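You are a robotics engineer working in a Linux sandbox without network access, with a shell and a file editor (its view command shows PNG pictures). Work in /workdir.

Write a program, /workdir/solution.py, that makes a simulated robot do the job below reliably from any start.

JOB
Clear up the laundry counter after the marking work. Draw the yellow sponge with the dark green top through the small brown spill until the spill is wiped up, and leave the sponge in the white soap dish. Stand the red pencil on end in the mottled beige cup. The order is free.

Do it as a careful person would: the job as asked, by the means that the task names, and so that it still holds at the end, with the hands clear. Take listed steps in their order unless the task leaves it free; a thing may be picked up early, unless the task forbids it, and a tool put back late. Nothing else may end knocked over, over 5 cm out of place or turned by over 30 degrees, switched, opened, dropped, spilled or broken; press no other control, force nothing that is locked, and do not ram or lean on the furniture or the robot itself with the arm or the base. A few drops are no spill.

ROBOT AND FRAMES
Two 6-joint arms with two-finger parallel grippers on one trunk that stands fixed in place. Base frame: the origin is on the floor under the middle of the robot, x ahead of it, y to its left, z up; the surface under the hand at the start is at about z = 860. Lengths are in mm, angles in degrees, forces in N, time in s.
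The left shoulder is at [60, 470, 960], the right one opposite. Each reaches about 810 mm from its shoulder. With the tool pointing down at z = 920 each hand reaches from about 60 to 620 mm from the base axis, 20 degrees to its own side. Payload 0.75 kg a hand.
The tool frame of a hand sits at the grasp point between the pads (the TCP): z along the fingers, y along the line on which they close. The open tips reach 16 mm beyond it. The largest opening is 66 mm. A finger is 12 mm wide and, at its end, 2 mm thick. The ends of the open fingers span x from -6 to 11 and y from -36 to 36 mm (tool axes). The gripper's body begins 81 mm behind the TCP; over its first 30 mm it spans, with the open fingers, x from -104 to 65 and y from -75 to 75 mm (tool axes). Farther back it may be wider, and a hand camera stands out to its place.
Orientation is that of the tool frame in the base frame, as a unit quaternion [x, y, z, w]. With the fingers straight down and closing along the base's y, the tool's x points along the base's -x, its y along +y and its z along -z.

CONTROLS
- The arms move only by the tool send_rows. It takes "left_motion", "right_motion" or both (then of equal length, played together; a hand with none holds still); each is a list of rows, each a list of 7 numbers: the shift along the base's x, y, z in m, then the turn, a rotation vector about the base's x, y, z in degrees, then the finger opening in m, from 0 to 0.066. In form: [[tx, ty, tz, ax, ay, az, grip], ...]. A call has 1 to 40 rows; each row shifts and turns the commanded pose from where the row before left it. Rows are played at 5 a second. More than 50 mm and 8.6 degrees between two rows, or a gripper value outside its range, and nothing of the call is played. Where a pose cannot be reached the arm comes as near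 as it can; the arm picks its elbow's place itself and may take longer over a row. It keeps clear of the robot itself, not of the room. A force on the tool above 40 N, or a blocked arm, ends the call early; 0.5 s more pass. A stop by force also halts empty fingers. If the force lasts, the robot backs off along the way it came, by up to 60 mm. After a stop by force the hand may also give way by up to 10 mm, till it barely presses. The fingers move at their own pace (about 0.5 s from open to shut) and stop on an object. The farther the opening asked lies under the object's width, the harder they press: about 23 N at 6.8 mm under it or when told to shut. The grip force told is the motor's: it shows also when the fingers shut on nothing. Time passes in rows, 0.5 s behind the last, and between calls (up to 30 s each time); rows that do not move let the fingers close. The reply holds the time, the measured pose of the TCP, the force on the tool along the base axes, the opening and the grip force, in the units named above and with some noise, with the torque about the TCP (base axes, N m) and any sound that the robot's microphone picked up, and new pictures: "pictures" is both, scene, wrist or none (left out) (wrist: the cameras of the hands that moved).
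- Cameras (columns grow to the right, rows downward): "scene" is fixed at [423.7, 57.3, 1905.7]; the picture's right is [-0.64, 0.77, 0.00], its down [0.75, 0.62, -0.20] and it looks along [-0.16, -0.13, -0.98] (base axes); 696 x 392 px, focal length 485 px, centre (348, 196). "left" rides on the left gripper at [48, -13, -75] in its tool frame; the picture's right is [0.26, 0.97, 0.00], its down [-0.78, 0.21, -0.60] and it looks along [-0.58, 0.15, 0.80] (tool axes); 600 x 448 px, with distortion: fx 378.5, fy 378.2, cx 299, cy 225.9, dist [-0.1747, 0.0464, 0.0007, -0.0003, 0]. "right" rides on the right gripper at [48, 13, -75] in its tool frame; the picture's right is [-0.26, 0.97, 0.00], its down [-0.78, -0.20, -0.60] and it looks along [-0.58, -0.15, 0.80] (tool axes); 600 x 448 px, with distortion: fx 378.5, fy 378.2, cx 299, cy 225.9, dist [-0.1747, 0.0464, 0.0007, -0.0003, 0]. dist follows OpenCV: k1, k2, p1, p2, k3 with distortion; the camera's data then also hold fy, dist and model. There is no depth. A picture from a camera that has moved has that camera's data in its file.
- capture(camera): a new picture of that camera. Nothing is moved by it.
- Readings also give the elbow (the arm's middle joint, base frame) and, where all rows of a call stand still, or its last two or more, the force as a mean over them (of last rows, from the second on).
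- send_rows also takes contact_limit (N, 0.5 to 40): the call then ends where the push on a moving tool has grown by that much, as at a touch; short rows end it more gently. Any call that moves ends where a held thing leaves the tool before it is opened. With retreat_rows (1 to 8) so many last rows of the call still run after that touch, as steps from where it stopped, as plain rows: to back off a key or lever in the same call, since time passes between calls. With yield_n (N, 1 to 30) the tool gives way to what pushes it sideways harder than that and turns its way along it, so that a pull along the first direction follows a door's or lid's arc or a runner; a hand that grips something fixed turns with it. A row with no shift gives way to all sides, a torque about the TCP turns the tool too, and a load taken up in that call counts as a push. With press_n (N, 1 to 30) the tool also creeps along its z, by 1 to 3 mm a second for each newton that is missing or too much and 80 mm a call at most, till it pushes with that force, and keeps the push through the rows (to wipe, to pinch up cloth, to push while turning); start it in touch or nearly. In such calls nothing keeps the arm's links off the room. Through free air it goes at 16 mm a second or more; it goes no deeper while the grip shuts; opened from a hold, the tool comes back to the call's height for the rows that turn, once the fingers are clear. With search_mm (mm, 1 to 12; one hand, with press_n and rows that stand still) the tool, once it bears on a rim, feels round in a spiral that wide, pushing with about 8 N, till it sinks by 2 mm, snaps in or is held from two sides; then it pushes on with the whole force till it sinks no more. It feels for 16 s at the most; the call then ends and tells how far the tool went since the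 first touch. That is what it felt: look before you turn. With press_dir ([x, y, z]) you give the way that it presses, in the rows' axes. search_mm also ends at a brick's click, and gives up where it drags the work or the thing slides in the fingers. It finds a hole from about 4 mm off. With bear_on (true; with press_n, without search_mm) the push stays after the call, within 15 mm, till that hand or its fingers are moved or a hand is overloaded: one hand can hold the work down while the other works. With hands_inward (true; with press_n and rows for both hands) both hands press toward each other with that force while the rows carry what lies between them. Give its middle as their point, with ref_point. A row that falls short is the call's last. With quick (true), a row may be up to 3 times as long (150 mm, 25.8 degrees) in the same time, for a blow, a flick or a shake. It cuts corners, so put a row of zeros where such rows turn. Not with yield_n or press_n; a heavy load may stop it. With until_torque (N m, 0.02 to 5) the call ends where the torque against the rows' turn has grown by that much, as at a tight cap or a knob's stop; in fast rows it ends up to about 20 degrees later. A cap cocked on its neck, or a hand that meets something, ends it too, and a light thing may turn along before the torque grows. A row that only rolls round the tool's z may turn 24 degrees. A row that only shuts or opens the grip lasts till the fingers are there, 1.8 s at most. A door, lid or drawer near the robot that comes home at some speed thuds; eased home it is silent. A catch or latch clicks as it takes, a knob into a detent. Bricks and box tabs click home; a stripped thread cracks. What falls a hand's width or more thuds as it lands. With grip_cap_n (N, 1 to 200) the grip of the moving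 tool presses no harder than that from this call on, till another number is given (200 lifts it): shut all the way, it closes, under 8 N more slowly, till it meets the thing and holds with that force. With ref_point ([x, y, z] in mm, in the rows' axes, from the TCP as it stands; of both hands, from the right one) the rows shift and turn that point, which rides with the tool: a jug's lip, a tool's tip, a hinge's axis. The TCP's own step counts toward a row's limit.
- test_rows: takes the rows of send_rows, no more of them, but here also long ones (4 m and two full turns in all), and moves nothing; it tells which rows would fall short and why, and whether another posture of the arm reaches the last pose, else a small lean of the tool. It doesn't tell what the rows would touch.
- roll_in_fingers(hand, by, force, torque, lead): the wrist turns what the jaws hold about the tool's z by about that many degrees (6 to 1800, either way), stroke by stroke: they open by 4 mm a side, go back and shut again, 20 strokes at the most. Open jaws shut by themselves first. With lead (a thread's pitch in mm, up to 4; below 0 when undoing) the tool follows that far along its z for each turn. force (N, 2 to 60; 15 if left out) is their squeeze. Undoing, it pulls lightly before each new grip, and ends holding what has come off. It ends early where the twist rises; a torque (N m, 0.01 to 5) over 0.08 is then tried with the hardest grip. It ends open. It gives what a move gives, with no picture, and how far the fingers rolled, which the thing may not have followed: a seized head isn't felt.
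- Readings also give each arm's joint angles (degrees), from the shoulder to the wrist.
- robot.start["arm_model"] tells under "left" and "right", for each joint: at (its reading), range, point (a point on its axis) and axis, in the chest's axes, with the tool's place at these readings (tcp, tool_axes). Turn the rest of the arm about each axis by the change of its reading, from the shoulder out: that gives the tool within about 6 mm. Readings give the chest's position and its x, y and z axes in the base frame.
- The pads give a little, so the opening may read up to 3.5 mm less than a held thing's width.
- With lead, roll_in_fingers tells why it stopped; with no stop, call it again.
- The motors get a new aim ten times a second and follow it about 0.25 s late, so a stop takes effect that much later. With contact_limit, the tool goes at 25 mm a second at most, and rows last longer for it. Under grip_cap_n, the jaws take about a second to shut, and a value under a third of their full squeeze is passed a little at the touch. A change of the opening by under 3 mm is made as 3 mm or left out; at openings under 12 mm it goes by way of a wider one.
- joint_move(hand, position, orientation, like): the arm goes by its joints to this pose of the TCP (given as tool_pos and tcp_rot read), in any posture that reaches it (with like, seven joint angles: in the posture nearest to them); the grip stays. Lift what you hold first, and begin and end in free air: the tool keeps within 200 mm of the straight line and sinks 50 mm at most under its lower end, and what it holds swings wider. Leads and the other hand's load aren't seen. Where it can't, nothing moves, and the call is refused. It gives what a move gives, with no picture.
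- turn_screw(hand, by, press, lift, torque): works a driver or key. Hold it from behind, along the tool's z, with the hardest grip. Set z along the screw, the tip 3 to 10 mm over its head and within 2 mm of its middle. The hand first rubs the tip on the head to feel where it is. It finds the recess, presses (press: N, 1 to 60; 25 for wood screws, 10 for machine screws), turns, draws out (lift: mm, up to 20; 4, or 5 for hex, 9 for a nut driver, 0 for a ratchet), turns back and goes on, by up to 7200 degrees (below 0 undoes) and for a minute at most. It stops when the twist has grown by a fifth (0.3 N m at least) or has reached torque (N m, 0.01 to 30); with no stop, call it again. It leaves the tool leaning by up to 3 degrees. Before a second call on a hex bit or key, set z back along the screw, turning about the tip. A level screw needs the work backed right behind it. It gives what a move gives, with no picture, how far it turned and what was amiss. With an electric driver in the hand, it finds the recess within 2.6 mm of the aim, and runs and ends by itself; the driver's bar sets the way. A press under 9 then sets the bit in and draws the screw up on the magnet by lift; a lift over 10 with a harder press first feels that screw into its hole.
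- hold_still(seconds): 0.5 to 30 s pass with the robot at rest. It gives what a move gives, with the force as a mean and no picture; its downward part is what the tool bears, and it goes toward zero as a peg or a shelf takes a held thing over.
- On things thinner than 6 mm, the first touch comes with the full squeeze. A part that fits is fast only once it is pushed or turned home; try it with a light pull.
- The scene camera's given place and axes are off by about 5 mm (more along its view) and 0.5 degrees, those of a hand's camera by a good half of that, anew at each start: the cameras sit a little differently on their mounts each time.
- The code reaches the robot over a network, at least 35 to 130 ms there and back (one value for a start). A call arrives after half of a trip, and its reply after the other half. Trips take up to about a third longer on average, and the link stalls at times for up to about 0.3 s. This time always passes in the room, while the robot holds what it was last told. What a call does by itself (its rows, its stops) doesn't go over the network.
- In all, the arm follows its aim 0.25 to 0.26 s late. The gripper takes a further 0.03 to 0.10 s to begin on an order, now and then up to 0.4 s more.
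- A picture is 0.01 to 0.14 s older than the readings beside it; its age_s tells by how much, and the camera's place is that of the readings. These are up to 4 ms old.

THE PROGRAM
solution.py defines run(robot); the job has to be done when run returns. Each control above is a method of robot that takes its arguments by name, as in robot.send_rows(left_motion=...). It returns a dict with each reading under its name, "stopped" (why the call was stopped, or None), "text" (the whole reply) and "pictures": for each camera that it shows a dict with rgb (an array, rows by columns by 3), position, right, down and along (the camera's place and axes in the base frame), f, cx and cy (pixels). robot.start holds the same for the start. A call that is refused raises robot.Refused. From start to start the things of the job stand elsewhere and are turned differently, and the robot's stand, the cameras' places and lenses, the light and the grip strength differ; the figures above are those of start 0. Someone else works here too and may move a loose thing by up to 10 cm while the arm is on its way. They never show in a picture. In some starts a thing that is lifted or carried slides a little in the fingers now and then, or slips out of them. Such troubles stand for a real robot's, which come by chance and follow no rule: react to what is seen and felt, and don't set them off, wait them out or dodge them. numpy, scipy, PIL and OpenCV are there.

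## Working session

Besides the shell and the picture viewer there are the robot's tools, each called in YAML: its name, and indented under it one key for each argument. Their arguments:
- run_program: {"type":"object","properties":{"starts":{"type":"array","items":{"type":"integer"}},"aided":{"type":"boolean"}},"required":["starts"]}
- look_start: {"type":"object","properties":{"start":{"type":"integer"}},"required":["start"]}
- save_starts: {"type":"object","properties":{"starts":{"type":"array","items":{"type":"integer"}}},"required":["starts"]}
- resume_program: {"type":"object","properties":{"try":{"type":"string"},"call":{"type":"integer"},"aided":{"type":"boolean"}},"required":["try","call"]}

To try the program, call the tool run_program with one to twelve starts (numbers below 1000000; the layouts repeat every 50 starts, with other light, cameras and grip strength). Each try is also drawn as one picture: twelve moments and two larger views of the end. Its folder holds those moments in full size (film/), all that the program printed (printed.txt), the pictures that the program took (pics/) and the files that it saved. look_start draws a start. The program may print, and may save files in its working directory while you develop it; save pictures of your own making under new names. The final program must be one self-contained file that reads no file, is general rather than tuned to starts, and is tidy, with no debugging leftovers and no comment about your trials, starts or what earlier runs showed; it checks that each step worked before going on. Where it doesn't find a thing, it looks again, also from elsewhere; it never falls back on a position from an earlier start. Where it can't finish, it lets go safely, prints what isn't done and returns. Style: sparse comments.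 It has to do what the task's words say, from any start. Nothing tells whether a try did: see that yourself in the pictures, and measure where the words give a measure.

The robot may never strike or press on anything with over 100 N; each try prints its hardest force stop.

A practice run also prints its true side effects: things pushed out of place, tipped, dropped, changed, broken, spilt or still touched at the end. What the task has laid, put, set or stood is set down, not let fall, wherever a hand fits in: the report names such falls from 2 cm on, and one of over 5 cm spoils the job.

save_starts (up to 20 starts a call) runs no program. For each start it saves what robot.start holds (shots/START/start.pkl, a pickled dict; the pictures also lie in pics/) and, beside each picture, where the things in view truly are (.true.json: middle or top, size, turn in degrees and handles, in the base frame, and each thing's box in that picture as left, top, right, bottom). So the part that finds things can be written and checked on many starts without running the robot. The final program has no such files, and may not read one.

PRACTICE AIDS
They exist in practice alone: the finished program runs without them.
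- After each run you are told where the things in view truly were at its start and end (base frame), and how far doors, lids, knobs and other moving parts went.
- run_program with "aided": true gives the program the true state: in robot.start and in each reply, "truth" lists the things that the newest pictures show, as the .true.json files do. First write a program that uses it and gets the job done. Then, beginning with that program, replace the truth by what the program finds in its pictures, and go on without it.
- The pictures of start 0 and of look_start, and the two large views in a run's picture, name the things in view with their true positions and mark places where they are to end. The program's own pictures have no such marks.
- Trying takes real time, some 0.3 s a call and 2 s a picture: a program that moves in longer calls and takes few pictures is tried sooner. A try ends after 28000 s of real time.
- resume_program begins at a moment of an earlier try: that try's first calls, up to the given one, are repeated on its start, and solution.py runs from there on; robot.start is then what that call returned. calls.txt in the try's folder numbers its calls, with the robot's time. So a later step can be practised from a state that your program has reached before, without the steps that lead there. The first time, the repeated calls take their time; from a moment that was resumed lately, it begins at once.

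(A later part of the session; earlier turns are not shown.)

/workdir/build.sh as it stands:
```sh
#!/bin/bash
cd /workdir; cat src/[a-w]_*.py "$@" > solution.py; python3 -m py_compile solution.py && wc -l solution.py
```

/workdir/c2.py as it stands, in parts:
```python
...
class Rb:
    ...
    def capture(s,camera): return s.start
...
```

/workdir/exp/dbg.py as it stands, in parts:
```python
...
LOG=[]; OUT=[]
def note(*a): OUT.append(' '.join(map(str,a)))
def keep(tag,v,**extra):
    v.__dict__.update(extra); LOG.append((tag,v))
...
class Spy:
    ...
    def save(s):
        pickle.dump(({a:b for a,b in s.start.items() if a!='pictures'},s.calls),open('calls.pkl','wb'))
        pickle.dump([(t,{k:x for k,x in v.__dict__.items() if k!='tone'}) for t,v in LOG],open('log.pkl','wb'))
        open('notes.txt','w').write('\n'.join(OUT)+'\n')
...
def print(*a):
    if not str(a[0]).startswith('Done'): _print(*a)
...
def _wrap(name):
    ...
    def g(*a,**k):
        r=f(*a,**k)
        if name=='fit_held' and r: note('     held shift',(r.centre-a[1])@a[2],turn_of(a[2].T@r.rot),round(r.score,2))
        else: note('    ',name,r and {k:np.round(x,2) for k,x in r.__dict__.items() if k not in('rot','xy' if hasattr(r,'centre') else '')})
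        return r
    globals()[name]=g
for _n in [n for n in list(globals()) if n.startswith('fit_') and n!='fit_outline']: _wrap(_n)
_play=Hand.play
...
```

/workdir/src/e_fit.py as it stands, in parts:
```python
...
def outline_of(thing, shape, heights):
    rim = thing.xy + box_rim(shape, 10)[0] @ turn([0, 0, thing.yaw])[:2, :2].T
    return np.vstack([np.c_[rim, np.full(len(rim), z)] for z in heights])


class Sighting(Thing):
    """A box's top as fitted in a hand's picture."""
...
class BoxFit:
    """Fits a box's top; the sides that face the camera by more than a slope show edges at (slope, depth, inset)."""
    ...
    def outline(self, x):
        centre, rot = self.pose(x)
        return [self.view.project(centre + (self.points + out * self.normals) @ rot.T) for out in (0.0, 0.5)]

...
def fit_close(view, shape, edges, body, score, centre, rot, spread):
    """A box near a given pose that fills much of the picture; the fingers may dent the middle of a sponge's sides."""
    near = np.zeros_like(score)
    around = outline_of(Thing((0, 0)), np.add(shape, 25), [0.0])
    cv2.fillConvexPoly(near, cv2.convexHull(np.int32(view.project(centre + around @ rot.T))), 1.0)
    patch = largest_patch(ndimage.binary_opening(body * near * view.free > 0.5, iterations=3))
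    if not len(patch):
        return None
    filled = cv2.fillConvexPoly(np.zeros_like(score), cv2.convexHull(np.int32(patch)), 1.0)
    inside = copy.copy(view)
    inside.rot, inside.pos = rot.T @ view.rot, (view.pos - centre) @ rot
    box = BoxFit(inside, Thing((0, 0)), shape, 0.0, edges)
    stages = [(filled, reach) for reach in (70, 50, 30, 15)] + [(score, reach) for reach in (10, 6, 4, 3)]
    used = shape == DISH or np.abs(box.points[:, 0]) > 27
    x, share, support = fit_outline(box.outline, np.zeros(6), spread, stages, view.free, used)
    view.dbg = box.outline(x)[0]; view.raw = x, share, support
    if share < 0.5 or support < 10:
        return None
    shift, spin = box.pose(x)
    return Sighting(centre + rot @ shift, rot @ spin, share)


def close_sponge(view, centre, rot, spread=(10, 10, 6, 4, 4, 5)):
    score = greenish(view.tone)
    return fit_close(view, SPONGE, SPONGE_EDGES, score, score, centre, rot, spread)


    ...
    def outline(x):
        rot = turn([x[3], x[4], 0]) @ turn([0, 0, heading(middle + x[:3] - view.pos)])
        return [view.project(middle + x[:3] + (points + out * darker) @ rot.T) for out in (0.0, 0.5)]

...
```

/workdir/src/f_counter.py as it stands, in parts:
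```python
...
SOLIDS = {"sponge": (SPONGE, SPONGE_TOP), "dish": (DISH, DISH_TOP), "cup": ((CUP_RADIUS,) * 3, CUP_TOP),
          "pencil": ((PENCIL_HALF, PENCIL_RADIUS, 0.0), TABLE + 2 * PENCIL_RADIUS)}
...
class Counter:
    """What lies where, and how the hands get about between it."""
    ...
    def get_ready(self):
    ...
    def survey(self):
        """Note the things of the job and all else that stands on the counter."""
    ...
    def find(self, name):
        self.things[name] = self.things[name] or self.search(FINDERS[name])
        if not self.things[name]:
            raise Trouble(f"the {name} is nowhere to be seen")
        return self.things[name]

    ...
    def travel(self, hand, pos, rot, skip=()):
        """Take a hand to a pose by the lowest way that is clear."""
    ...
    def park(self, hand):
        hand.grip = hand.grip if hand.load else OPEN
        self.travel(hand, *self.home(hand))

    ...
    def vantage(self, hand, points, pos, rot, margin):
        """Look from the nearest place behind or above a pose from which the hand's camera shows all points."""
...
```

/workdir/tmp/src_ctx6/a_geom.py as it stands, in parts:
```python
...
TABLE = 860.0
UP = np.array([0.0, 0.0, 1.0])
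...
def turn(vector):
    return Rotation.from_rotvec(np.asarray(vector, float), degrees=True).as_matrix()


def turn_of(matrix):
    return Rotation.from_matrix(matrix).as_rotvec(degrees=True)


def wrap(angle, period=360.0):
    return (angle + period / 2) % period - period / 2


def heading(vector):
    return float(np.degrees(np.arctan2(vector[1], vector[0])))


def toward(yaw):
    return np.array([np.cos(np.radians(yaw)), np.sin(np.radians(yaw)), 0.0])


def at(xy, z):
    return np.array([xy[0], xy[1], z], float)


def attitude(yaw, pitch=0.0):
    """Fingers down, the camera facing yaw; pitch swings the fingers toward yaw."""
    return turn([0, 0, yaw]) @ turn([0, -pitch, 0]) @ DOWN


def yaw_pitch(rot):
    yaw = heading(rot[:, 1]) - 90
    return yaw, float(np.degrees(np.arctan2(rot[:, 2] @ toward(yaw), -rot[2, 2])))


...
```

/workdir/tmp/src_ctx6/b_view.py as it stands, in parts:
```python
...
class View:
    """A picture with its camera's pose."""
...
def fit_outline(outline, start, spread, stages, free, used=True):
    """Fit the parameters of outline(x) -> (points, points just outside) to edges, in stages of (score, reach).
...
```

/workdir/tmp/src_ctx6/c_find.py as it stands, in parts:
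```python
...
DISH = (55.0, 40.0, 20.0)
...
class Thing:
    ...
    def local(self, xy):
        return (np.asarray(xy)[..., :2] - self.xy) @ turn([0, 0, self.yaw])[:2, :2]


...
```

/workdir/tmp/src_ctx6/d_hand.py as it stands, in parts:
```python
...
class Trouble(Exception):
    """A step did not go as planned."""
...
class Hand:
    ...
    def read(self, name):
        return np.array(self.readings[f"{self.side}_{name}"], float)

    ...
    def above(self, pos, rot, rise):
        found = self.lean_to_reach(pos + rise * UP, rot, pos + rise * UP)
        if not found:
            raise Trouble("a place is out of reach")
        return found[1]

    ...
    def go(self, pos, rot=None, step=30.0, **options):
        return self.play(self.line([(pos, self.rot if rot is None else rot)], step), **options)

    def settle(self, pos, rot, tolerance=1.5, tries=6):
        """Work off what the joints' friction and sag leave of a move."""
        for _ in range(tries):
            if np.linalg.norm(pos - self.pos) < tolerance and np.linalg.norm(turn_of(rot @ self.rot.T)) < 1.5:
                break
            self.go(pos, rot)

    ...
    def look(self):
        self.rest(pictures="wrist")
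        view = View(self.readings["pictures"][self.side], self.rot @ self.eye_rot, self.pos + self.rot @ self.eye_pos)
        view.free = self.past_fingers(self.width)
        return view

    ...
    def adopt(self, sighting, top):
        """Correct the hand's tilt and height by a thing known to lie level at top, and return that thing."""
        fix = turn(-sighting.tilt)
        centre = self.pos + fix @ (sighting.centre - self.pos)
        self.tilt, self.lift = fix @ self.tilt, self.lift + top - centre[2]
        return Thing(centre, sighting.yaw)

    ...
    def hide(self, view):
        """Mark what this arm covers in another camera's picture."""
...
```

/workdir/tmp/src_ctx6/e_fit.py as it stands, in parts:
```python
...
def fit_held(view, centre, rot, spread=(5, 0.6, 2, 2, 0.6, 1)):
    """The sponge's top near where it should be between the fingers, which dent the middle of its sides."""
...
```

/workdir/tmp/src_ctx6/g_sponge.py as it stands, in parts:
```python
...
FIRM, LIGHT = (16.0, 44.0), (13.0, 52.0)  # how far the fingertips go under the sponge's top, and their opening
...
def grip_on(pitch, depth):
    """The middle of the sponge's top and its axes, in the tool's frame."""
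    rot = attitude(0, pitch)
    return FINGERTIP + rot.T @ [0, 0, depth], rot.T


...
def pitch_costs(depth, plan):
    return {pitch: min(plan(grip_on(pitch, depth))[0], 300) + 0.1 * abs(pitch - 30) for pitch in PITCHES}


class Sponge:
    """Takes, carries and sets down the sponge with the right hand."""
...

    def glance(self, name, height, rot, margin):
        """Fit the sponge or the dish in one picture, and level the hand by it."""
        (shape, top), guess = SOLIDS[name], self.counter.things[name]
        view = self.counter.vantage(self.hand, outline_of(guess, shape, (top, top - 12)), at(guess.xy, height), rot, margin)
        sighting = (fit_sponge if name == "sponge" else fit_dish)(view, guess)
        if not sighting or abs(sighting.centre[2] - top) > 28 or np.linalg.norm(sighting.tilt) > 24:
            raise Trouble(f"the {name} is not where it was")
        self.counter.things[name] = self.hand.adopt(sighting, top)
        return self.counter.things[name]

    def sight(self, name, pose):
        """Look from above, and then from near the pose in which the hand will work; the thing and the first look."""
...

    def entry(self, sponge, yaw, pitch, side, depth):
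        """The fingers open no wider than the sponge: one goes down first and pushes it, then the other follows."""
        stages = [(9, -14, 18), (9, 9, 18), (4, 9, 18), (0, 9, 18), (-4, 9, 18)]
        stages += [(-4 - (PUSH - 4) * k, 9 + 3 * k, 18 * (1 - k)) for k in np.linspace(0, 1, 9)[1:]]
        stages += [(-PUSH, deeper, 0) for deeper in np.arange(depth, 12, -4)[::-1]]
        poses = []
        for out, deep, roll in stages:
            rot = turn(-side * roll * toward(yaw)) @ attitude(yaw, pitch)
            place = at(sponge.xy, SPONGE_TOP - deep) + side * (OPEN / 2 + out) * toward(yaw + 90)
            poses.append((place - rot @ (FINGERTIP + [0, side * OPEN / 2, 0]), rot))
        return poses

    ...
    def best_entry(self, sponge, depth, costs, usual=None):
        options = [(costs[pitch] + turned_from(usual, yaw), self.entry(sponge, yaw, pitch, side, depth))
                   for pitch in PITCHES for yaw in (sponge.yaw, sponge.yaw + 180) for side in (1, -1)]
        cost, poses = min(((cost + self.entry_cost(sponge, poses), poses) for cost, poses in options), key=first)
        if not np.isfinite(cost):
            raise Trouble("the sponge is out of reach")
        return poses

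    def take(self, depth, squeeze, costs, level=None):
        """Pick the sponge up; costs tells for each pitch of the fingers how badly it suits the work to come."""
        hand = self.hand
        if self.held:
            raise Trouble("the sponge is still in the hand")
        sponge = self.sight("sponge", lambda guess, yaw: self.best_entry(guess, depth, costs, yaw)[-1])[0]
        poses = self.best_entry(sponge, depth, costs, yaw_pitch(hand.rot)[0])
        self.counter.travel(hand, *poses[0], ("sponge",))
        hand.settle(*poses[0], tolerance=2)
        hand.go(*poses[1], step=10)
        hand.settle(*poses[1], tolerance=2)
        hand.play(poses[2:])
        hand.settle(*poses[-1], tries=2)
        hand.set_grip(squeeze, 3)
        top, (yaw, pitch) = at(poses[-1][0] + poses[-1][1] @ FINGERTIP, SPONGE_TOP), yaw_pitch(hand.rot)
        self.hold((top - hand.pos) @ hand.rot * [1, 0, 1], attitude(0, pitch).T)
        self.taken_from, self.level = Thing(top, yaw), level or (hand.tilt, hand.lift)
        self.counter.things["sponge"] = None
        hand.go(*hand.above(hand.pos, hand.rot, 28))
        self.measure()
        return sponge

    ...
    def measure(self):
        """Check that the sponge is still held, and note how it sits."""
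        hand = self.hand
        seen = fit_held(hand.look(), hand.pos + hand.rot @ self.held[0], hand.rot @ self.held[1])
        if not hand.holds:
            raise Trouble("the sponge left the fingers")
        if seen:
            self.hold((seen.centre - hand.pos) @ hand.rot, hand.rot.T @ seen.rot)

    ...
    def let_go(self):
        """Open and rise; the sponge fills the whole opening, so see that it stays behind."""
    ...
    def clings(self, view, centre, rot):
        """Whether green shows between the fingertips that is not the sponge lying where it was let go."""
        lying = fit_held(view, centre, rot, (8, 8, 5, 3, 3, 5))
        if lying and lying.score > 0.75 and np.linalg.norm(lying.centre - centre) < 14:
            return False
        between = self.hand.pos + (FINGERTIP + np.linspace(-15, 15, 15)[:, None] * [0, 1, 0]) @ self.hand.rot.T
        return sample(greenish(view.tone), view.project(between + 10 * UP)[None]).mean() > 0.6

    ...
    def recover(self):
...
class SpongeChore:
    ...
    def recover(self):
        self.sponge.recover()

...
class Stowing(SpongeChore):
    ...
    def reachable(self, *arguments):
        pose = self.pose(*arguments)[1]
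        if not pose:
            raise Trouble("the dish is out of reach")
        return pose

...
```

View /workdir/tmp/m.png

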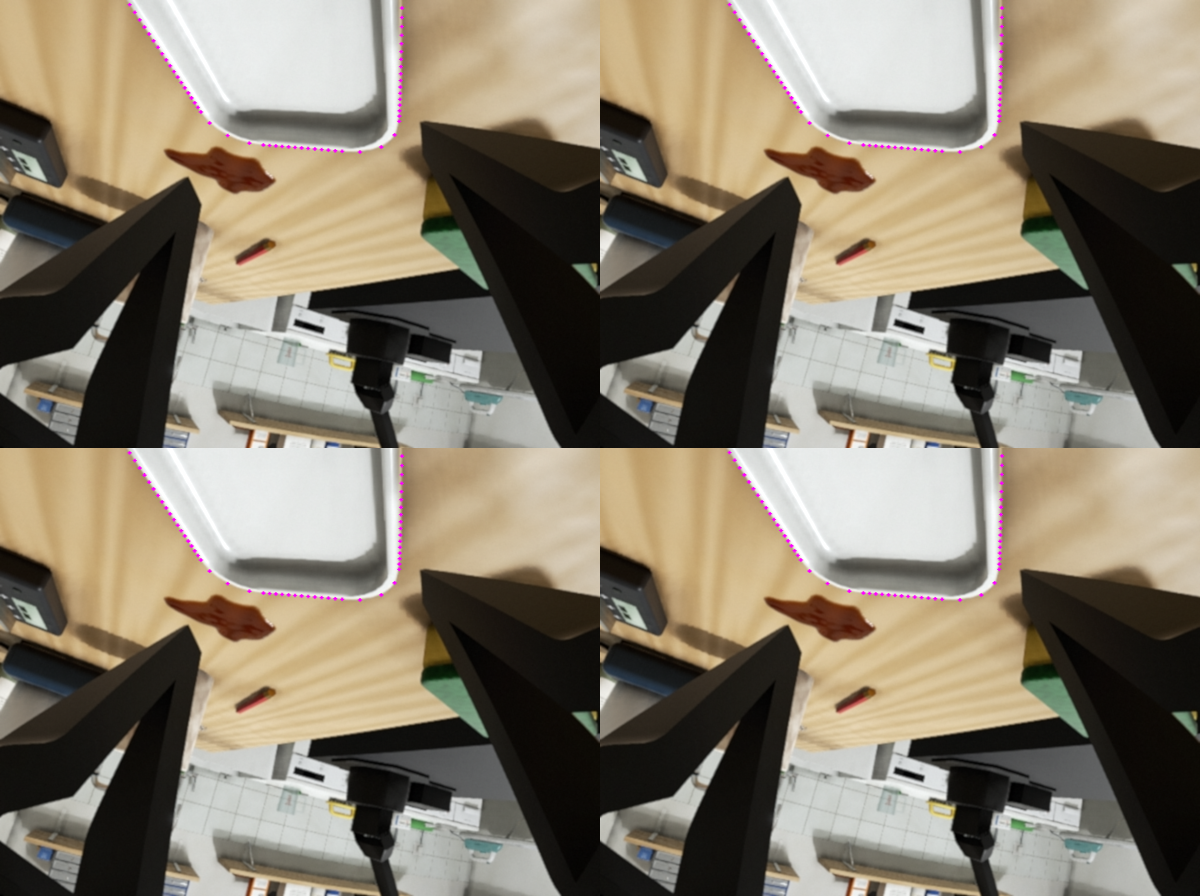

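```bash
cd /workdir && python3 - <<'E'
p='src/e_fit.py'; s=open(p).read()
old=s[s.index("    inside = copy.copy(view)\n    inside.rot, inside.pos = rot.T @ view.rot, (view.pos - centre) @ rot\n    box = BoxFit(inside, Thing((0, 0)), shape"):s.index("def close_sponge")]
new='''    stages, inside = [(filled, reach) for reach in (70, 50, 30, 15)], copy.copy(view)
    for _ in range(2):
        inside.rot, inside.pos = rot.T @ view.rot, (view.pos - centre) @ rot
        box = BoxFit(inside, Thing((0, 0)), shape, 0.0, edges)
        used = shape == DISH or np.abs(box.points[:, 0]) > 27
        x, share, support = fit_outline(box.outline, np.zeros(6), spread, stages, view.free, used)
        shift, spin = box.pose(x)
        centre, rot, stages = centre + rot @ shift, rot @ spin, [(score, reach) for reach in (10, 6, 4, 3)]
    view.dbg = box.outline(x)[0]; view.raw = x, share, support
    return Sighting(centre, rot, share) if share > 0.5 and support > 10 else None


'''
s=s.replace(old,new); open(p,'w').write(s)

p='src/g_sponge.py'; s=open(p).read()
old=s[s.index("    def glance("):s.index("    def entry(self")]
new='''    def sight(self, name, pose, rise):
        """Look from afar, and then from just over the pose in which the hand will work, for its errors change with it."""
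        counter, hand = self.counter, self.hand
        (shape, top), thing = SOLIDS[name], counter.find(name)
        far, close = (fit_sponge, close_sponge) if name == "sponge" else (fit_dish, close_dish)
        yaw = yaw_pitch(pose(thing, None)[1])[0]
        points = outline_of(thing, shape, (top, top - 12))
        seen = far(counter.vantage(hand, points, at(thing.xy, TABLE + 115), attitude(yaw, 12), 50), thing)
        for looks in range(5):
            if not seen or abs(seen.centre[2] - top) > 28 or np.linalg.norm(seen.tilt) > 24:
                break
            miss = np.linalg.norm(seen.centre - at(thing.xy, top))
            thing = counter.things[name] = hand.adopt(seen, top)
            if looks and miss < 8 and np.linalg.norm(seen.tilt) < 5:
                return thing
            counter.travel(hand, *hand.above(*pose(thing, yaw), rise))
            seen = close(hand.look(), at(thing.xy, top), turn([0, 0, thing.yaw]))
        raise Trouble(f"the {name} is not where it was")

'''
s=s.replace(old,new)
s=s.replace('''self.best_entry(guess, depth, costs, yaw)[-1])[0]''','''self.best_entry(guess, depth, costs, yaw)[-1], depth + 22)''')
s=s.replace("seen = fit_held(hand.look(), hand.pos + hand.rot @ self.held[0], hand.rot @ self.held[1])","seen = close_sponge(hand.look(), hand.pos + hand.rot @ self.held[0], hand.rot @ self.held[1], (5, 0.6, 2, 2, 0.6, 1))")
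s=s.replace("lying = fit_held(view, centre, rot, (8, 8, 5, 3, 3, 5))","lying = close_sponge(view, centre, rot)")
open(p,'w').write(s)

p='exp/dbg.py'; s=open(p).read()
s=s.replace("if name=='fit_held' and r: note('     held shift',","if name.startswith('close_') and r: note('    ',name,'shift',")
s=s.replace("if n.startswith('fit_') and n!='fit_outline']","if n.startswith(('fit_','close_')) and n not in('fit_outline','fit_close')]")
s=s.replace("        r=f(*a,**k)\n        if name.startswith","        r=f(*a,**k); a[0].args=(name,)+a[1:]\n        if name.startswith")
open(p,'w').write(s)
E
cat > exp/e20.py <<'E'

def tru(C,tag):
    r=C.robot.capture(camera='scene'); v=View(r['pictures']['scene']); C.left.hide(v); C.right.hide(v)
    T={t['name']:t for t in r.get('truth',[])}
    h=C.right
    keep(tag,v,truth=r.get('truth'),tool=(h.pos,h.rot),held=_S[0].held)
    sp,d=T.get('sponge'),T.get('soap dish') or _S[-1]
    if not isinstance(d,dict) or not sp: note(len(LOG)-1,tag,'no truth',list(T)); return None
    _S.append(d)
    c=np.array(sp['corners']); D=Thing(d['centre'],d['yaw']); e=max(c[1]-c[0],c[2]-c[1],key=np.linalg.norm)
    if tag!='empty' and _S[0].held:
        sole=np.array(sp['centre'])-16*(h.rot@_S[0].held[1])[:,2]
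    else: sole=np.array(sp['centre'])
    off=sole[:2]-D.xy; D.yaw=yaw_pitch(h.rot)[0]+wrap(D.yaw-yaw_pitch(h.rot)[0],180)
    note(len(LOG)-1,tag,'true sole off(dish frame)',D.local(sole),'yaw %.1f'%wrap(heading(e)-D.yaw,180),'z',sp['centre'][2],'corners z',c[:,2],'dish',d['centre'],d['yaw'])
    return off,D
_S=[]
def run(robot):
    robot=Spy(robot)
    try:
        C=Counter(robot); C.get_ready(); S=Sponge(C); _S.append(S); self=Stowing(S); sponge,hand=S,S.hand
        for _ in range(4):
          try:
            C.survey(); tru(C,'empty')
            costs = pitch_costs(LIGHT[0], lambda held: self.pose(self.counter.find("dish"), held))
            likely = grip_on(min(costs, key=costs.get), LIGHT[0])
            dish = sponge.sight("dish", lambda guess, yaw: self.reachable(guess, likely, yaw), 22)
            self.dish, self.level, yaw = dish, (hand.tilt, hand.lift), yaw_pitch(hand.rot)[0]
            note('dish',dish.xy,dish.yaw,turn_of(hand.tilt),hand.lift)
            sponge.take(*LIGHT, pitch_costs(LIGHT[0], lambda held: self.pose(dish, held, yaw)))
            break
          except Trouble as t: print(t); sponge.recover()
        hand.tilt, hand.lift = self.level
        self.counter.travel(hand, *hand.above(*self.reachable(dish, sponge.held, yaw), 30))
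        sponge.measure()
        pose = self.reachable(dish, sponge.held, yaw); note('pose',pose[0],yaw_pitch(pose[1]),'roll',np.degrees(np.arcsin(pose[1][2,1])))
        up=lambda q:(q[0]+16*UP,q[1])
        hand.settle(*up(pose), tolerance=1.2)
        off,D=tru(C,'hover'); miss=hand.pos-up(pose)[0]; note('   hand miss',miss)
        aim=(pose[0]+pose[1]@(sponge.held[0]-32*sponge.held[1][:,2]))[:2]-dish.xy
        print('first error',D.local(D.xy+off-miss[:2]-aim))
        pose=(pose[0]-at(off-miss[:2]-aim,0),pose[1])
        def seen():
            v=hand.look(); close_sponge(v,hand.pos+hand.rot@sponge.held[0],hand.rot@sponge.held[1])
        for a,b in [(0,0),(6,0),(-6,0),(0,6),(0,0),(0,-6),(0,0)]:
            q=pose[0]+a*toward(D.yaw)+b*toward(D.yaw+90),pose[1]
            note('--- offset',a,b)
            hand.settle(*up(q),tolerance=1.2); tru(C,'hover'); seen()
            hand.go(*q,step=5); hand.settle(*q,tries=2); tru(C,'bottom'); seen()
            hand.go(*up(q),step=8)
        hand.settle(*up(pose),tolerance=1.2); hand.go(*pose,step=5); hand.settle(*pose,tries=2)
        sponge.let_go(); C.park(hand); tru(C,'end')
    finally:
        robot.save(); print('calls',len(robot.calls))
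E
./build.sh exp/dbg.py exp/e20.py
```

```text
1795 solution.py
```

run_program:
  starts: [25,7,15,35]
  aided: true

```text
start 25: the program crashed; ended at 131 s after 128 calls; force stops 0; side effects: bath sponge was laid on the spill, not wiped over it; picture: runs/026_start25/film.png
truly, at the start (base frame, mm): sponge middle [496.0, -44.0, 876.0]; soap dish middle [596.0, -112.0, 868.0], turned -88.0 degrees; eye pencil middle [364.0, 77.0, 864.0], turned -180.0 degrees; brush cup middle [385.0, 263.0, 905.0], turned 65.0 degrees; ultrasonic cleaner start button middle [521.0, 370.0, 909.0], slid to -0.0 (shut 0.0, open 4.0); ultrasonic cleaner lid middle [608.0, 410.0, 984.0], turned to -0.0 degrees (shut 0.0, open 105.0); green wiping cloth middle [412.0, -372.0, 863.0], its own corners [[313.0, -268.0, 863.0], [307.0, -466.0, 863.0], [506.0, -472.0, 864.0], [512.0, -275.0, 865.0]], 100% lying open; ultrasonic cleaner middle [592.0, 410.0, 920.0], turned -90.0 degrees
truly, at the end (base frame, mm): sponge middle [597.0, -113.0, 880.0]; soap dish middle [596.0, -112.0, 868.0], turned -88.0 degrees; eye pencil middle [364.0, 77.0, 864.0], turned -180.0 degrees; brush cup middle [385.0, 263.0, 905.0], turned 65.0 degrees; mixing cup middle [420.0, 650.0, 903.0], turned -90.0 degrees; green wiping cloth middle [412.0, -372.0, 863.0], its own corners [[313.0, -268.0, 863.0], [307.0, -466.0, 863.0], [506.0, -472.0, 864.0], [512.0, -275.0, 865.0]], 100% lying open; ultrasonic cleaner start button middle [521.0, 370.0, 909.0], slid to -0.0 (shut 0.0, open 4.0); towel warmer door middle [577.0, -611.0, 1059.0], turned to 0.0 degrees (shut 0.0, open 110.0); ultrasonic cleaner lid middle [608.0, 410.0, 984.0], turned to -0.0 degrees (shut 0.0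, open 105.0); ultrasonic cleaner middle [592.0, 410.0, 920.0], turned -90.0 degrees
truly, parts that move: ultrasonic cleaner start button slides from 0 (shut) to 4 (open) mm: -0 at the start, -0 to -0 on the way, -0 at the end; ultrasonic cleaner lid turns from 0 (shut) to 105 (open) degrees: -0 at the start, -0 to -0 on the way, -0 at the end; towel warmer door turns from 0 (shut) to 110 (open) degrees: 0 at the start, 0 to 0 on the way, 0 at the end; hand vacuum power button slides from 0 (shut) to 2 (open) mm: -0 at the start, -0 to -0 on the way, -0 at the end; battery charger spring contact slides from 0 (shut) to 4 (open) mm: -0 at the start, -0 to -0 on the way, -0 at the end
first error [ 0.1 -1. ]
Traceback (most recent call last):
  File "solution.py", line 1795, in run
    robot.save(); print('calls',len(robot.calls))
    ~~~~~~~~~~^^
  File "solution.py", line 1705, in save
    pickle.dump([(t,{k:x for k,x in v.__dict__.items() if k!='tone'}) for t,v in LOG],open('log.pkl','wb'))
    ~~~~~~~~~~~^^^^^^^^^^^^^^^^^^^^^^^^^^^^^^^^^^^^^^^^^^^^^^^^^^^^^^^^^^^^^^^^^^^^^^^^^^^^^^^^^^^^^^^^^^^^
_pickle.PicklingError: Can't pickle <class '<run_path>.Thing'>: import of module '<run_path>' failed

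start 7: the program crashed; ended at 145 s after 141 calls; force stops 0; side effects: bath sponge was laid on the spill, not wiped over it; picture: runs/026_start7/film.png
truly, at the start (base frame, mm): sponge middle [403.0, -36.0, 876.0]; soap dish middle [633.0, -194.0, 868.0], turned 170.0 degrees; eye pencil middle [374.0, 239.0, 864.0], turned 6.0 degrees; brush cup middle [551.0, 186.0, 905.0], turned 156.0 degrees; ultrasonic cleaner start button middle [571.0, 370.0, 909.0], slid to -0.0 (shut 0.0, open 4.0); green wiping cloth middle [462.0, -372.0, 863.0], its own corners [[363.0, -268.0, 863.0], [357.0, -466.0, 863.0], [556.0, -472.0, 864.0], [562.0, -275.0, 865.0]], 100% lying open; ultrasonic cleaner lid middle [658.0, 410.0, 984.0], turned to -0.0 degrees (shut 0.0, open 105.0)
truly, at the end (base frame, mm): sponge middle [577.0, -184.0, 880.0]; soap dish middle [575.0, -187.0, 868.0], turned 170.0 degrees; eye pencil middle [374.0, 239.0, 864.0], turned 6.0 degrees; brush cup middle [551.0, 186.0, 905.0], turned 156.0 degrees; green wiping cloth middle [462.0, -372.0, 863.0], its own corners [[363.0, -268.0, 863.0], [357.0, -466.0, 863.0], [556.0, -472.0, 864.0], [562.0, -275.0, 865.0]], 100% lying open; mixing cup middle [470.0, 650.0, 903.0], turned -90.0 degrees; ultrasonic cleaner start button middle [571.0, 370.0, 909.0], slid to -0.0 (shut 0.0, open 4.0); towel warmer door middle [627.0, -611.0, 1059.0], turned to 0.0 degrees (shut 0.0, open 110.0)
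truly, parts that move: ultrasonic cleaner start button slides from 0 (shut) to 4 (open) mm: -0 at the start, -0 to -0 on the way, -0 at the end; ultrasonic cleaner lid turns from 0 (shut) to 105 (open) degrees: -0 at the start, -0 to -0 on the way, -0 at the end; towel warmer door turns from 0 (shut) to 110 (open) degrees: 0 at the start, 0 to 0 on the way, 0 at the end; hand vacuum power button slides from 0 (shut) to 2 (open) mm: -0 at the start, -0 to -0 on the way, -0 at the end; cleaning cupboard right door turns from 0 (shut) to 100 (open) degrees: 0 at the start, 0 to 0 on the way, 0 at the end
the dish is not where it was
first error [-0.4 -1. ]
Traceback (most recent call last):
  File "solution.py", line 1795, in run
    robot.save(); print('calls',len(robot.calls))
    ~~~~~~~~~~^^
  File "solution.py", line 1705, in save
    pickle.dump([(t,{k:x for k,x in v.__dict__.items() if k!='tone'}) for t,v in LOG],open('log.pkl','wb'))
    ~~~~~~~~~~~^^^^^^^^^^^^^^^^^^^^^^^^^^^^^^^^^^^^^^^^^^^^^^^^^^^^^^^^^^^^^^^^^^^^^^^^^^^^^^^^^^^^^^^^^^^^
_pickle.PicklingError: Can't pickle <class '<run_path>.Thing'>: import of module '<run_path>' failed

start 15: the program crashed; ended at 148 s after 142 calls; force stops 0; side effects: bath sponge was laid on the spill, not wiped over it; picture: runs/026_start15/film.png
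truly, at the start (base frame, mm): sponge middle [309.0, -44.0, 876.0]; soap dish middle [610.0, -244.0, 868.0], turned -95.0 degrees; eye pencil middle [435.0, 128.0, 864.0], turned -125.0 degrees; brush cup middle [329.0, 255.0, 905.0], turned -91.0 degrees; ultrasonic cleaner start button middle [521.0, 320.0, 909.0], slid to -0.0 (shut 0.0, open 4.0)
truly, at the end (base frame, mm): sponge middle [643.0, -190.0, 880.0]; soap dish middle [644.0, -192.0, 868.0], turned -99.0 degrees; eye pencil middle [435.0, 128.0, 864.0], turned -125.0 degrees; brush cup middle [329.0, 255.0, 905.0], turned -91.0 degrees; mixing cup middle [420.0, 600.0, 903.0], turned -90.0 degrees; green wiping cloth middle [412.0, -422.0, 863.0], its own corners [[313.0, -318.0, 863.0], [307.0, -516.0, 863.0], [506.0, -522.0, 864.0], [512.0, -325.0, 865.0]], 100% lying open; ultrasonic cleaner start button middle [521.0, 320.0, 909.0], slid to -0.0 (shut 0.0, open 4.0); towel warmer door middle [577.0, -661.0, 1059.0], turned to 0.0 degrees (shut 0.0, open 110.0); ultrasonic cleaner lid middle [608.0, 360.0, 984.0], turned to -0.0 degrees (shut 0.0, open 105.0)
truly, parts that move: ultrasonic cleaner start button slides from 0 (shut) to 4 (open) mm: -0 at the start, -0 to -0 on the way, -0 at the end; ultrasonic cleaner lid turns from 0 (shut) to 105 (open) degrees: -0 at the start, -0 to -0 on the way, -0 at the end; towel warmer door turns from 0 (shut) to 110 (open) degrees: 0 at the start, 0 to 0 on the way, 0 at the end; hand vacuum power button slides from 0 (shut) to 2 (open) mm: -0 at the start, -0 to -0 on the way, -0 at the end; mending chest top drawer slides from 0 (shut) to 420 (open) mm: 0 at the start, 0 to 0 on the way, 0 at the end; battery charger spring contact slides from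 0 (shut) to 4 (open) mm: -0 at the start, -0 to -0 on the way, -0 at the end
the dish is not where it was
first error [-0.5 -0.3]
Traceback (most recent call last):
  File "solution.py", line 1795, in run
    robot.save(); print('calls',len(robot.calls))
    ~~~~~~~~~~^^
  File "solution.py", line 1705, in save
    pickle.dump([(t,{k:x for k,x in v.__dict__.items() if k!='tone'}) for t,v in LOG],open('log.pkl','wb'))
    ~~~~~~~~~~~^^^^^^^^^^^^^^^^^^^^^^^^^^^^^^^^^^^^^^^^^^^^^^^^^^^^^^^^^^^^^^^^^^^^^^^^^^^^^^^^^^^^^^^^^^^^
_pickle.PicklingError: Can't pickle <class '<run_path>.Thing'>: import of module '<run_path>' failed

start 35: the program crashed; ended at 136 s after 125 calls; force stops 0; side effects: none; picture: runs/026_start35/film.png
truly, at the start (base frame, mm): sponge middle [453.0, -164.0, 876.0]; soap dish middle [585.0, -150.0, 868.0], turned -170.0 degrees; eye pencil middle [438.0, 51.0, 864.0], turned -86.0 degrees; brush cup middle [547.0, 127.0, 905.0], turned 72.0 degrees; ultrasonic cleaner start button middle [571.0, 270.0, 909.0], slid to -0.0 (shut 0.0, open 4.0); green wiping cloth middle [462.0, -472.0, 863.0], its own corners [[363.0, -368.0, 863.0], [357.0, -566.0, 863.0], [556.0, -572.0, 864.0], [562.0, -375.0, 865.0]], 100% lying open
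truly, at the end (base frame, mm): sponge middle [616.0, -197.0, 880.0]; soap dish middle [613.0, -196.0, 868.0], turned -170.0 degrees; eye pencil middle [438.0, 51.0, 864.0], turned -86.0 degrees; brush cup middle [547.0, 127.0, 905.0], turned 72.0 degrees; mixing cup middle [470.0, 550.0, 903.0], turned -90.0 degrees; green wiping cloth middle [462.0, -472.0, 863.0], its own corners [[363.0, -368.0, 863.0], [357.0, -566.0, 863.0], [556.0, -572.0, 864.0], [562.0, -375.0, 865.0]], 100% lying open
truly, parts that move: ultrasonic cleaner start button slides from 0 (shut) to 4 (open) mm: -0 at the start, -0 to -0 on the way, -0 at the end; ultrasonic cleaner lid turns from 0 (shut) to 105 (open) degrees: -0 at the start, -0 to -0 on the way, -0 at the end; battery charger spring contact slides from 0 (shut) to 4 (open) mm: -0 at the start, -0 to -0 on the way, -0 at the end; hand vacuum power button slides from 0 (shut) to 2 (open) mm: -0 at the start, -0 to -0 on the way, -0 at the end; cleaning cupboard right door turns from 0 (shut) to 100 (open) degrees: 0 at the start, 0 to 0 on the way, 0 at the end
the dish is not where it was
first error [-0.2  1. ]
Traceback (most recent call last):
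  File "solution.py", line 1795, in run
    robot.save(); print('calls',len(robot.calls))
    ~~~~~~~~~~^^
  File "solution.py", line 1705, in save
    pickle.dump([(t,{k:x for k,x in v.__dict__.items() if k!='tone'}) for t,v in LOG],open('log.pkl','wb'))
    ~~~~~~~~~~~^^^^^^^^^^^^^^^^^^^^^^^^^^^^^^^^^^^^^^^^^^^^^^^^^^^^^^^^^^^^^^^^^^^^^^^^^^^^^^^^^^^^^^^^^^^^
_pickle.PicklingError: Can't pickle <class '<run_path>.Thing'>: import of module '<run_path>' failed
```

```bash
cd /workdir && sed -i 's/a\[0\].args=(name,)+a\[1:\]/a[0].args=(name,)+tuple((x.xy,x.yaw) if isinstance(x,Thing) else x for x in a[1:])/' exp/dbg.py && ./build.sh exp/dbg.py exp/e20.py
```

```text
1795 solution.py
```

run_program:
  starts: [4,24,11,16]
  aided: true

```text
start 4: the program ran to its end; ended at 169 s after 148 calls; force stops 0; side effects: bath sponge was laid on the spill, not wiped over it; picture: runs/027_start4/film.png
truly, at the start (base frame, mm): sponge middle [373.0, -117.0, 876.0]; soap dish middle [583.0, -133.0, 868.0], turned -62.0 degrees; eye pencil middle [306.0, 59.0, 864.0], turned -161.0 degrees; brush cup middle [329.0, 229.0, 905.0], turned 91.0 degrees; ultrasonic cleaner start button middle [521.0, 320.0, 909.0], slid to -0.0 (shut 0.0, open 4.0); green wiping cloth middle [412.0, -422.0, 863.0], its own corners [[313.0, -318.0, 863.0], [307.0, -516.0, 863.0], [506.0, -522.0, 864.0], [512.0, -325.0, 865.0]], 100% lying open
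truly, at the end (base frame, mm): sponge middle [582.0, -132.0, 880.0]; soap dish middle [583.0, -133.0, 868.0], turned -62.0 degrees; eye pencil middle [306.0, 59.0, 864.0], turned -161.0 degrees; brush cup middle [329.0, 229.0, 905.0], turned 91.0 degrees; mixing cup middle [420.0, 600.0, 903.0], turned -90.0 degrees; green wiping cloth middle [412.0, -422.0, 863.0], its own corners [[313.0, -318.0, 863.0], [307.0, -516.0, 863.0], [506.0, -522.0, 864.0], [512.0, -325.0, 865.0]], 100% lying open; towel warmer door middle [577.0, -661.0, 1059.0], turned to 0.0 degrees (shut 0.0, open 110.0); ultrasonic cleaner lid middle [608.0, 360.0, 984.0], turned to -0.0 degrees (shut 0.0, open 105.0)
truly, parts that move: ultrasonic cleaner start button slides from 0 (shut) to 4 (open) mm: -0 at the start, -0 to -0 on the way, -0 at the end; ultrasonic cleaner lid turns from 0 (shut) to 105 (open) degrees: -0 at the start, -0 to -0 on the way, -0 at the end; towel warmer door turns from 0 (shut) to 110 (open) degrees: 0 at the start, 0 to 0 on the way, 0 at the end; hand vacuum power button slides from 0 (shut) to 2 (open) mm: -0 at the start, -0 to -0 on the way, -0 at the end; battery charger spring contact slides from 0 (shut) to 4 (open) mm: -0 at the start, -0 to -0 on the way, -0 at the end
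the sponge left the fingers
first error [-0.7  1.6]
calls 148

start 24: the program ran to its end; ended at 141 s after 120 calls; force stops 0; side effects: none; picture: runs/027_start24/film.png
truly, at the start (base frame, mm): sponge middle [386.0, -20.0, 876.0]; soap dish middle [667.0, -138.0, 868.0], turned -26.0 degrees; eye pencil middle [404.0, 133.0, 864.0], turned 148.0 degrees; brush cup middle [410.0, 253.0, 905.0], turned -22.0 degrees; ultrasonic cleaner start button middle [571.0, 320.0, 909.0], slid to -0.0 (shut 0.0, open 4.0); ultrasonic cleaner lid middle [658.0, 360.0, 984.0], turned to -0.0 degrees (shut 0.0, open 105.0)
truly, at the end (base frame, mm): sponge middle [665.0, -140.0, 880.0]; soap dish middle [667.0, -138.0, 868.0], turned -25.0 degrees; eye pencil middle [404.0, 133.0, 864.0], turned 148.0 degrees; brush cup middle [410.0, 253.0, 905.0], turned -22.0 degrees; mixing cup middle [470.0, 600.0, 903.0], turned -90.0 degrees; green wiping cloth middle [462.0, -422.0, 863.0], its own corners [[363.0, -318.0, 863.0], [357.0, -516.0, 863.0], [556.0, -522.0, 864.0], [562.0, -325.0, 865.0]], 100% lying open; ultrasonic cleaner start button middle [571.0, 320.0, 909.0], slid to -0.0 (shut 0.0, open 4.0)
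truly, parts that move: ultrasonic cleaner start button slides from 0 (shut) to 4 (open) mm: -0 at the start, -0 to -0 on the way, -0 at the end; ultrasonic cleaner lid turns from 0 (shut) to 105 (open) degrees: -0 at the start, -0 to -0 on the way, -0 at the end; towel warmer door turns from 0 (shut) to 110 (open) degrees: 0 at the start, 0 to 0 on the way, 0 at the end; hand vacuum power button slides from 0 (shut) to 2 (open) mm: -0 at the start, -0 to -0 on the way, -0 at the end; battery charger spring contact slides from 0 (shut) to 4 (open) mm: -0 at the start, -0 to -0 on the way, -0 at the end; cleaning cupboard right door turns from 0 (shut) to 100 (open) degrees: 0 at the start, 0 to 0 on the way, 0 at the end
first error [ 5.4 -4.9]
calls 120

start 11: the program ran to its end; ended at 120 s after 120 calls; force stops 0; side effects: bath sponge was laid on the spill, not wiped over it; picture: runs/027_start11/film.png
truly, at the start (base frame, mm): sponge middle [523.0, -86.0, 876.0]; soap dish middle [589.0, -214.0, 868.0], turned -24.0 degrees; eye pencil middle [433.0, 217.0, 864.0], turned 172.0 degrees; brush cup middle [499.0, 197.0, 905.0], turned 5.0 degrees; ultrasonic cleaner start button middle [571.0, 320.0, 909.0], slid to -0.0 (shut 0.0, open 4.0)
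truly, at the end (base frame, mm): sponge middle [590.0, -214.0, 880.0]; soap dish middle [589.0, -214.0, 868.0], turned -24.0 degrees; eye pencil middle [433.0, 217.0, 864.0], turned 172.0 degrees; brush cup middle [499.0, 197.0, 905.0], turned 5.0 degrees; mixing cup middle [470.0, 600.0, 903.0], turned -90.0 degrees; green wiping cloth middle [462.0, -422.0, 863.0], its own corners [[363.0, -318.0, 863.0], [357.0, -516.0, 863.0], [556.0, -522.0, 864.0], [562.0, -325.0, 865.0]], 100% lying open; ultrasonic cleaner start button middle [571.0, 320.0, 909.0], slid to -0.0 (shut 0.0, open 4.0)
truly, parts that move: ultrasonic cleaner start button slides from 0 (shut) to 4 (open) mm: -0 at the start, -0 to -0 on the way, -0 at the end; ultrasonic cleaner lid turns from 0 (shut) to 105 (open) degrees: -0 at the start, -0 to -0 on the way, -0 at the end; towel warmer door turns from 0 (shut) to 110 (open) degrees: 0 at the start, 0 to 0 on the way, 0 at the end; hand vacuum power button slides from 0 (shut) to 2 (open) mm: -0 at the start, -0 to -0 on the way, -0 at the end; battery charger spring contact slides from 0 (shut) to 4 (open) mm: -0 at the start, -0 to -0 on the way, -0 at the end
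first error [-0.8  0. ]
calls 120

start 16: the program ran to its end; ended at 139 s after 120 calls; force stops 0; side effects: bath sponge was laid on the spill, not wiped over it; picture: runs/027_start16/film.png
truly, at the start (base frame, mm): sponge middle [384.0, -56.0, 876.0]; soap dish middle [573.0, -92.0, 868.0], turned 155.0 degrees; eye pencil middle [379.0, 67.0, 864.0], turned -107.0 degrees; brush cup middle [446.0, 364.0, 905.0], turned -145.0 degrees; ultrasonic cleaner start button middle [571.0, 370.0, 909.0], slid to -0.0 (shut 0.0, open 4.0); ultrasonic cleaner lid middle [658.0, 410.0, 984.0], turned to -0.0 degrees (shut 0.0, open 105.0)
truly, at the end (base frame, mm): sponge middle [575.0, -93.0, 880.0]; soap dish middle [573.0, -92.0, 868.0], turned 155.0 degrees; eye pencil middle [379.0, 67.0, 864.0], turned -107.0 degrees; brush cup middle [446.0, 364.0, 905.0], turned -145.0 degrees; green wiping cloth middle [462.0, -372.0, 863.0], its own corners [[363.0, -268.0, 863.0], [357.0, -466.0, 863.0], [556.0, -472.0, 864.0], [562.0, -275.0, 865.0]], 100% lying open; mixing cup middle [470.0, 650.0, 903.0], turned -90.0 degrees; ultrasonic cleaner start button middle [571.0, 370.0, 909.0], slid to -0.0 (shut 0.0, open 4.0); towel warmer door middle [627.0, -611.0, 1059.0], turned to 0.0 degrees (shut 0.0, open 110.0)
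truly, parts that move: ultrasonic cleaner start button slides from 0 (shut) to 4 (open) mm: -0 at the start, -0 to -0 on the way, -0 at the end; ultrasonic cleaner lid turns from 0 (shut) to 105 (open) degrees: -0 at the start, -0 to -0 on the way, -0 at the end; towel warmer door turns from 0 (shut) to 110 (open) degrees: 0 at the start, 0 to 0 on the way, 0 at the end; hand vacuum power button slides from 0 (shut) to 2 (open) mm: -0 at the start, -0 to -0 on the way, -0 at the end; cleaning cupboard right door turns from 0 (shut) to 100 (open) degrees: 0 at the start, 0 to 0 on the way, 0 at the end
first error [ 0.3 -1.5]
calls 120
```

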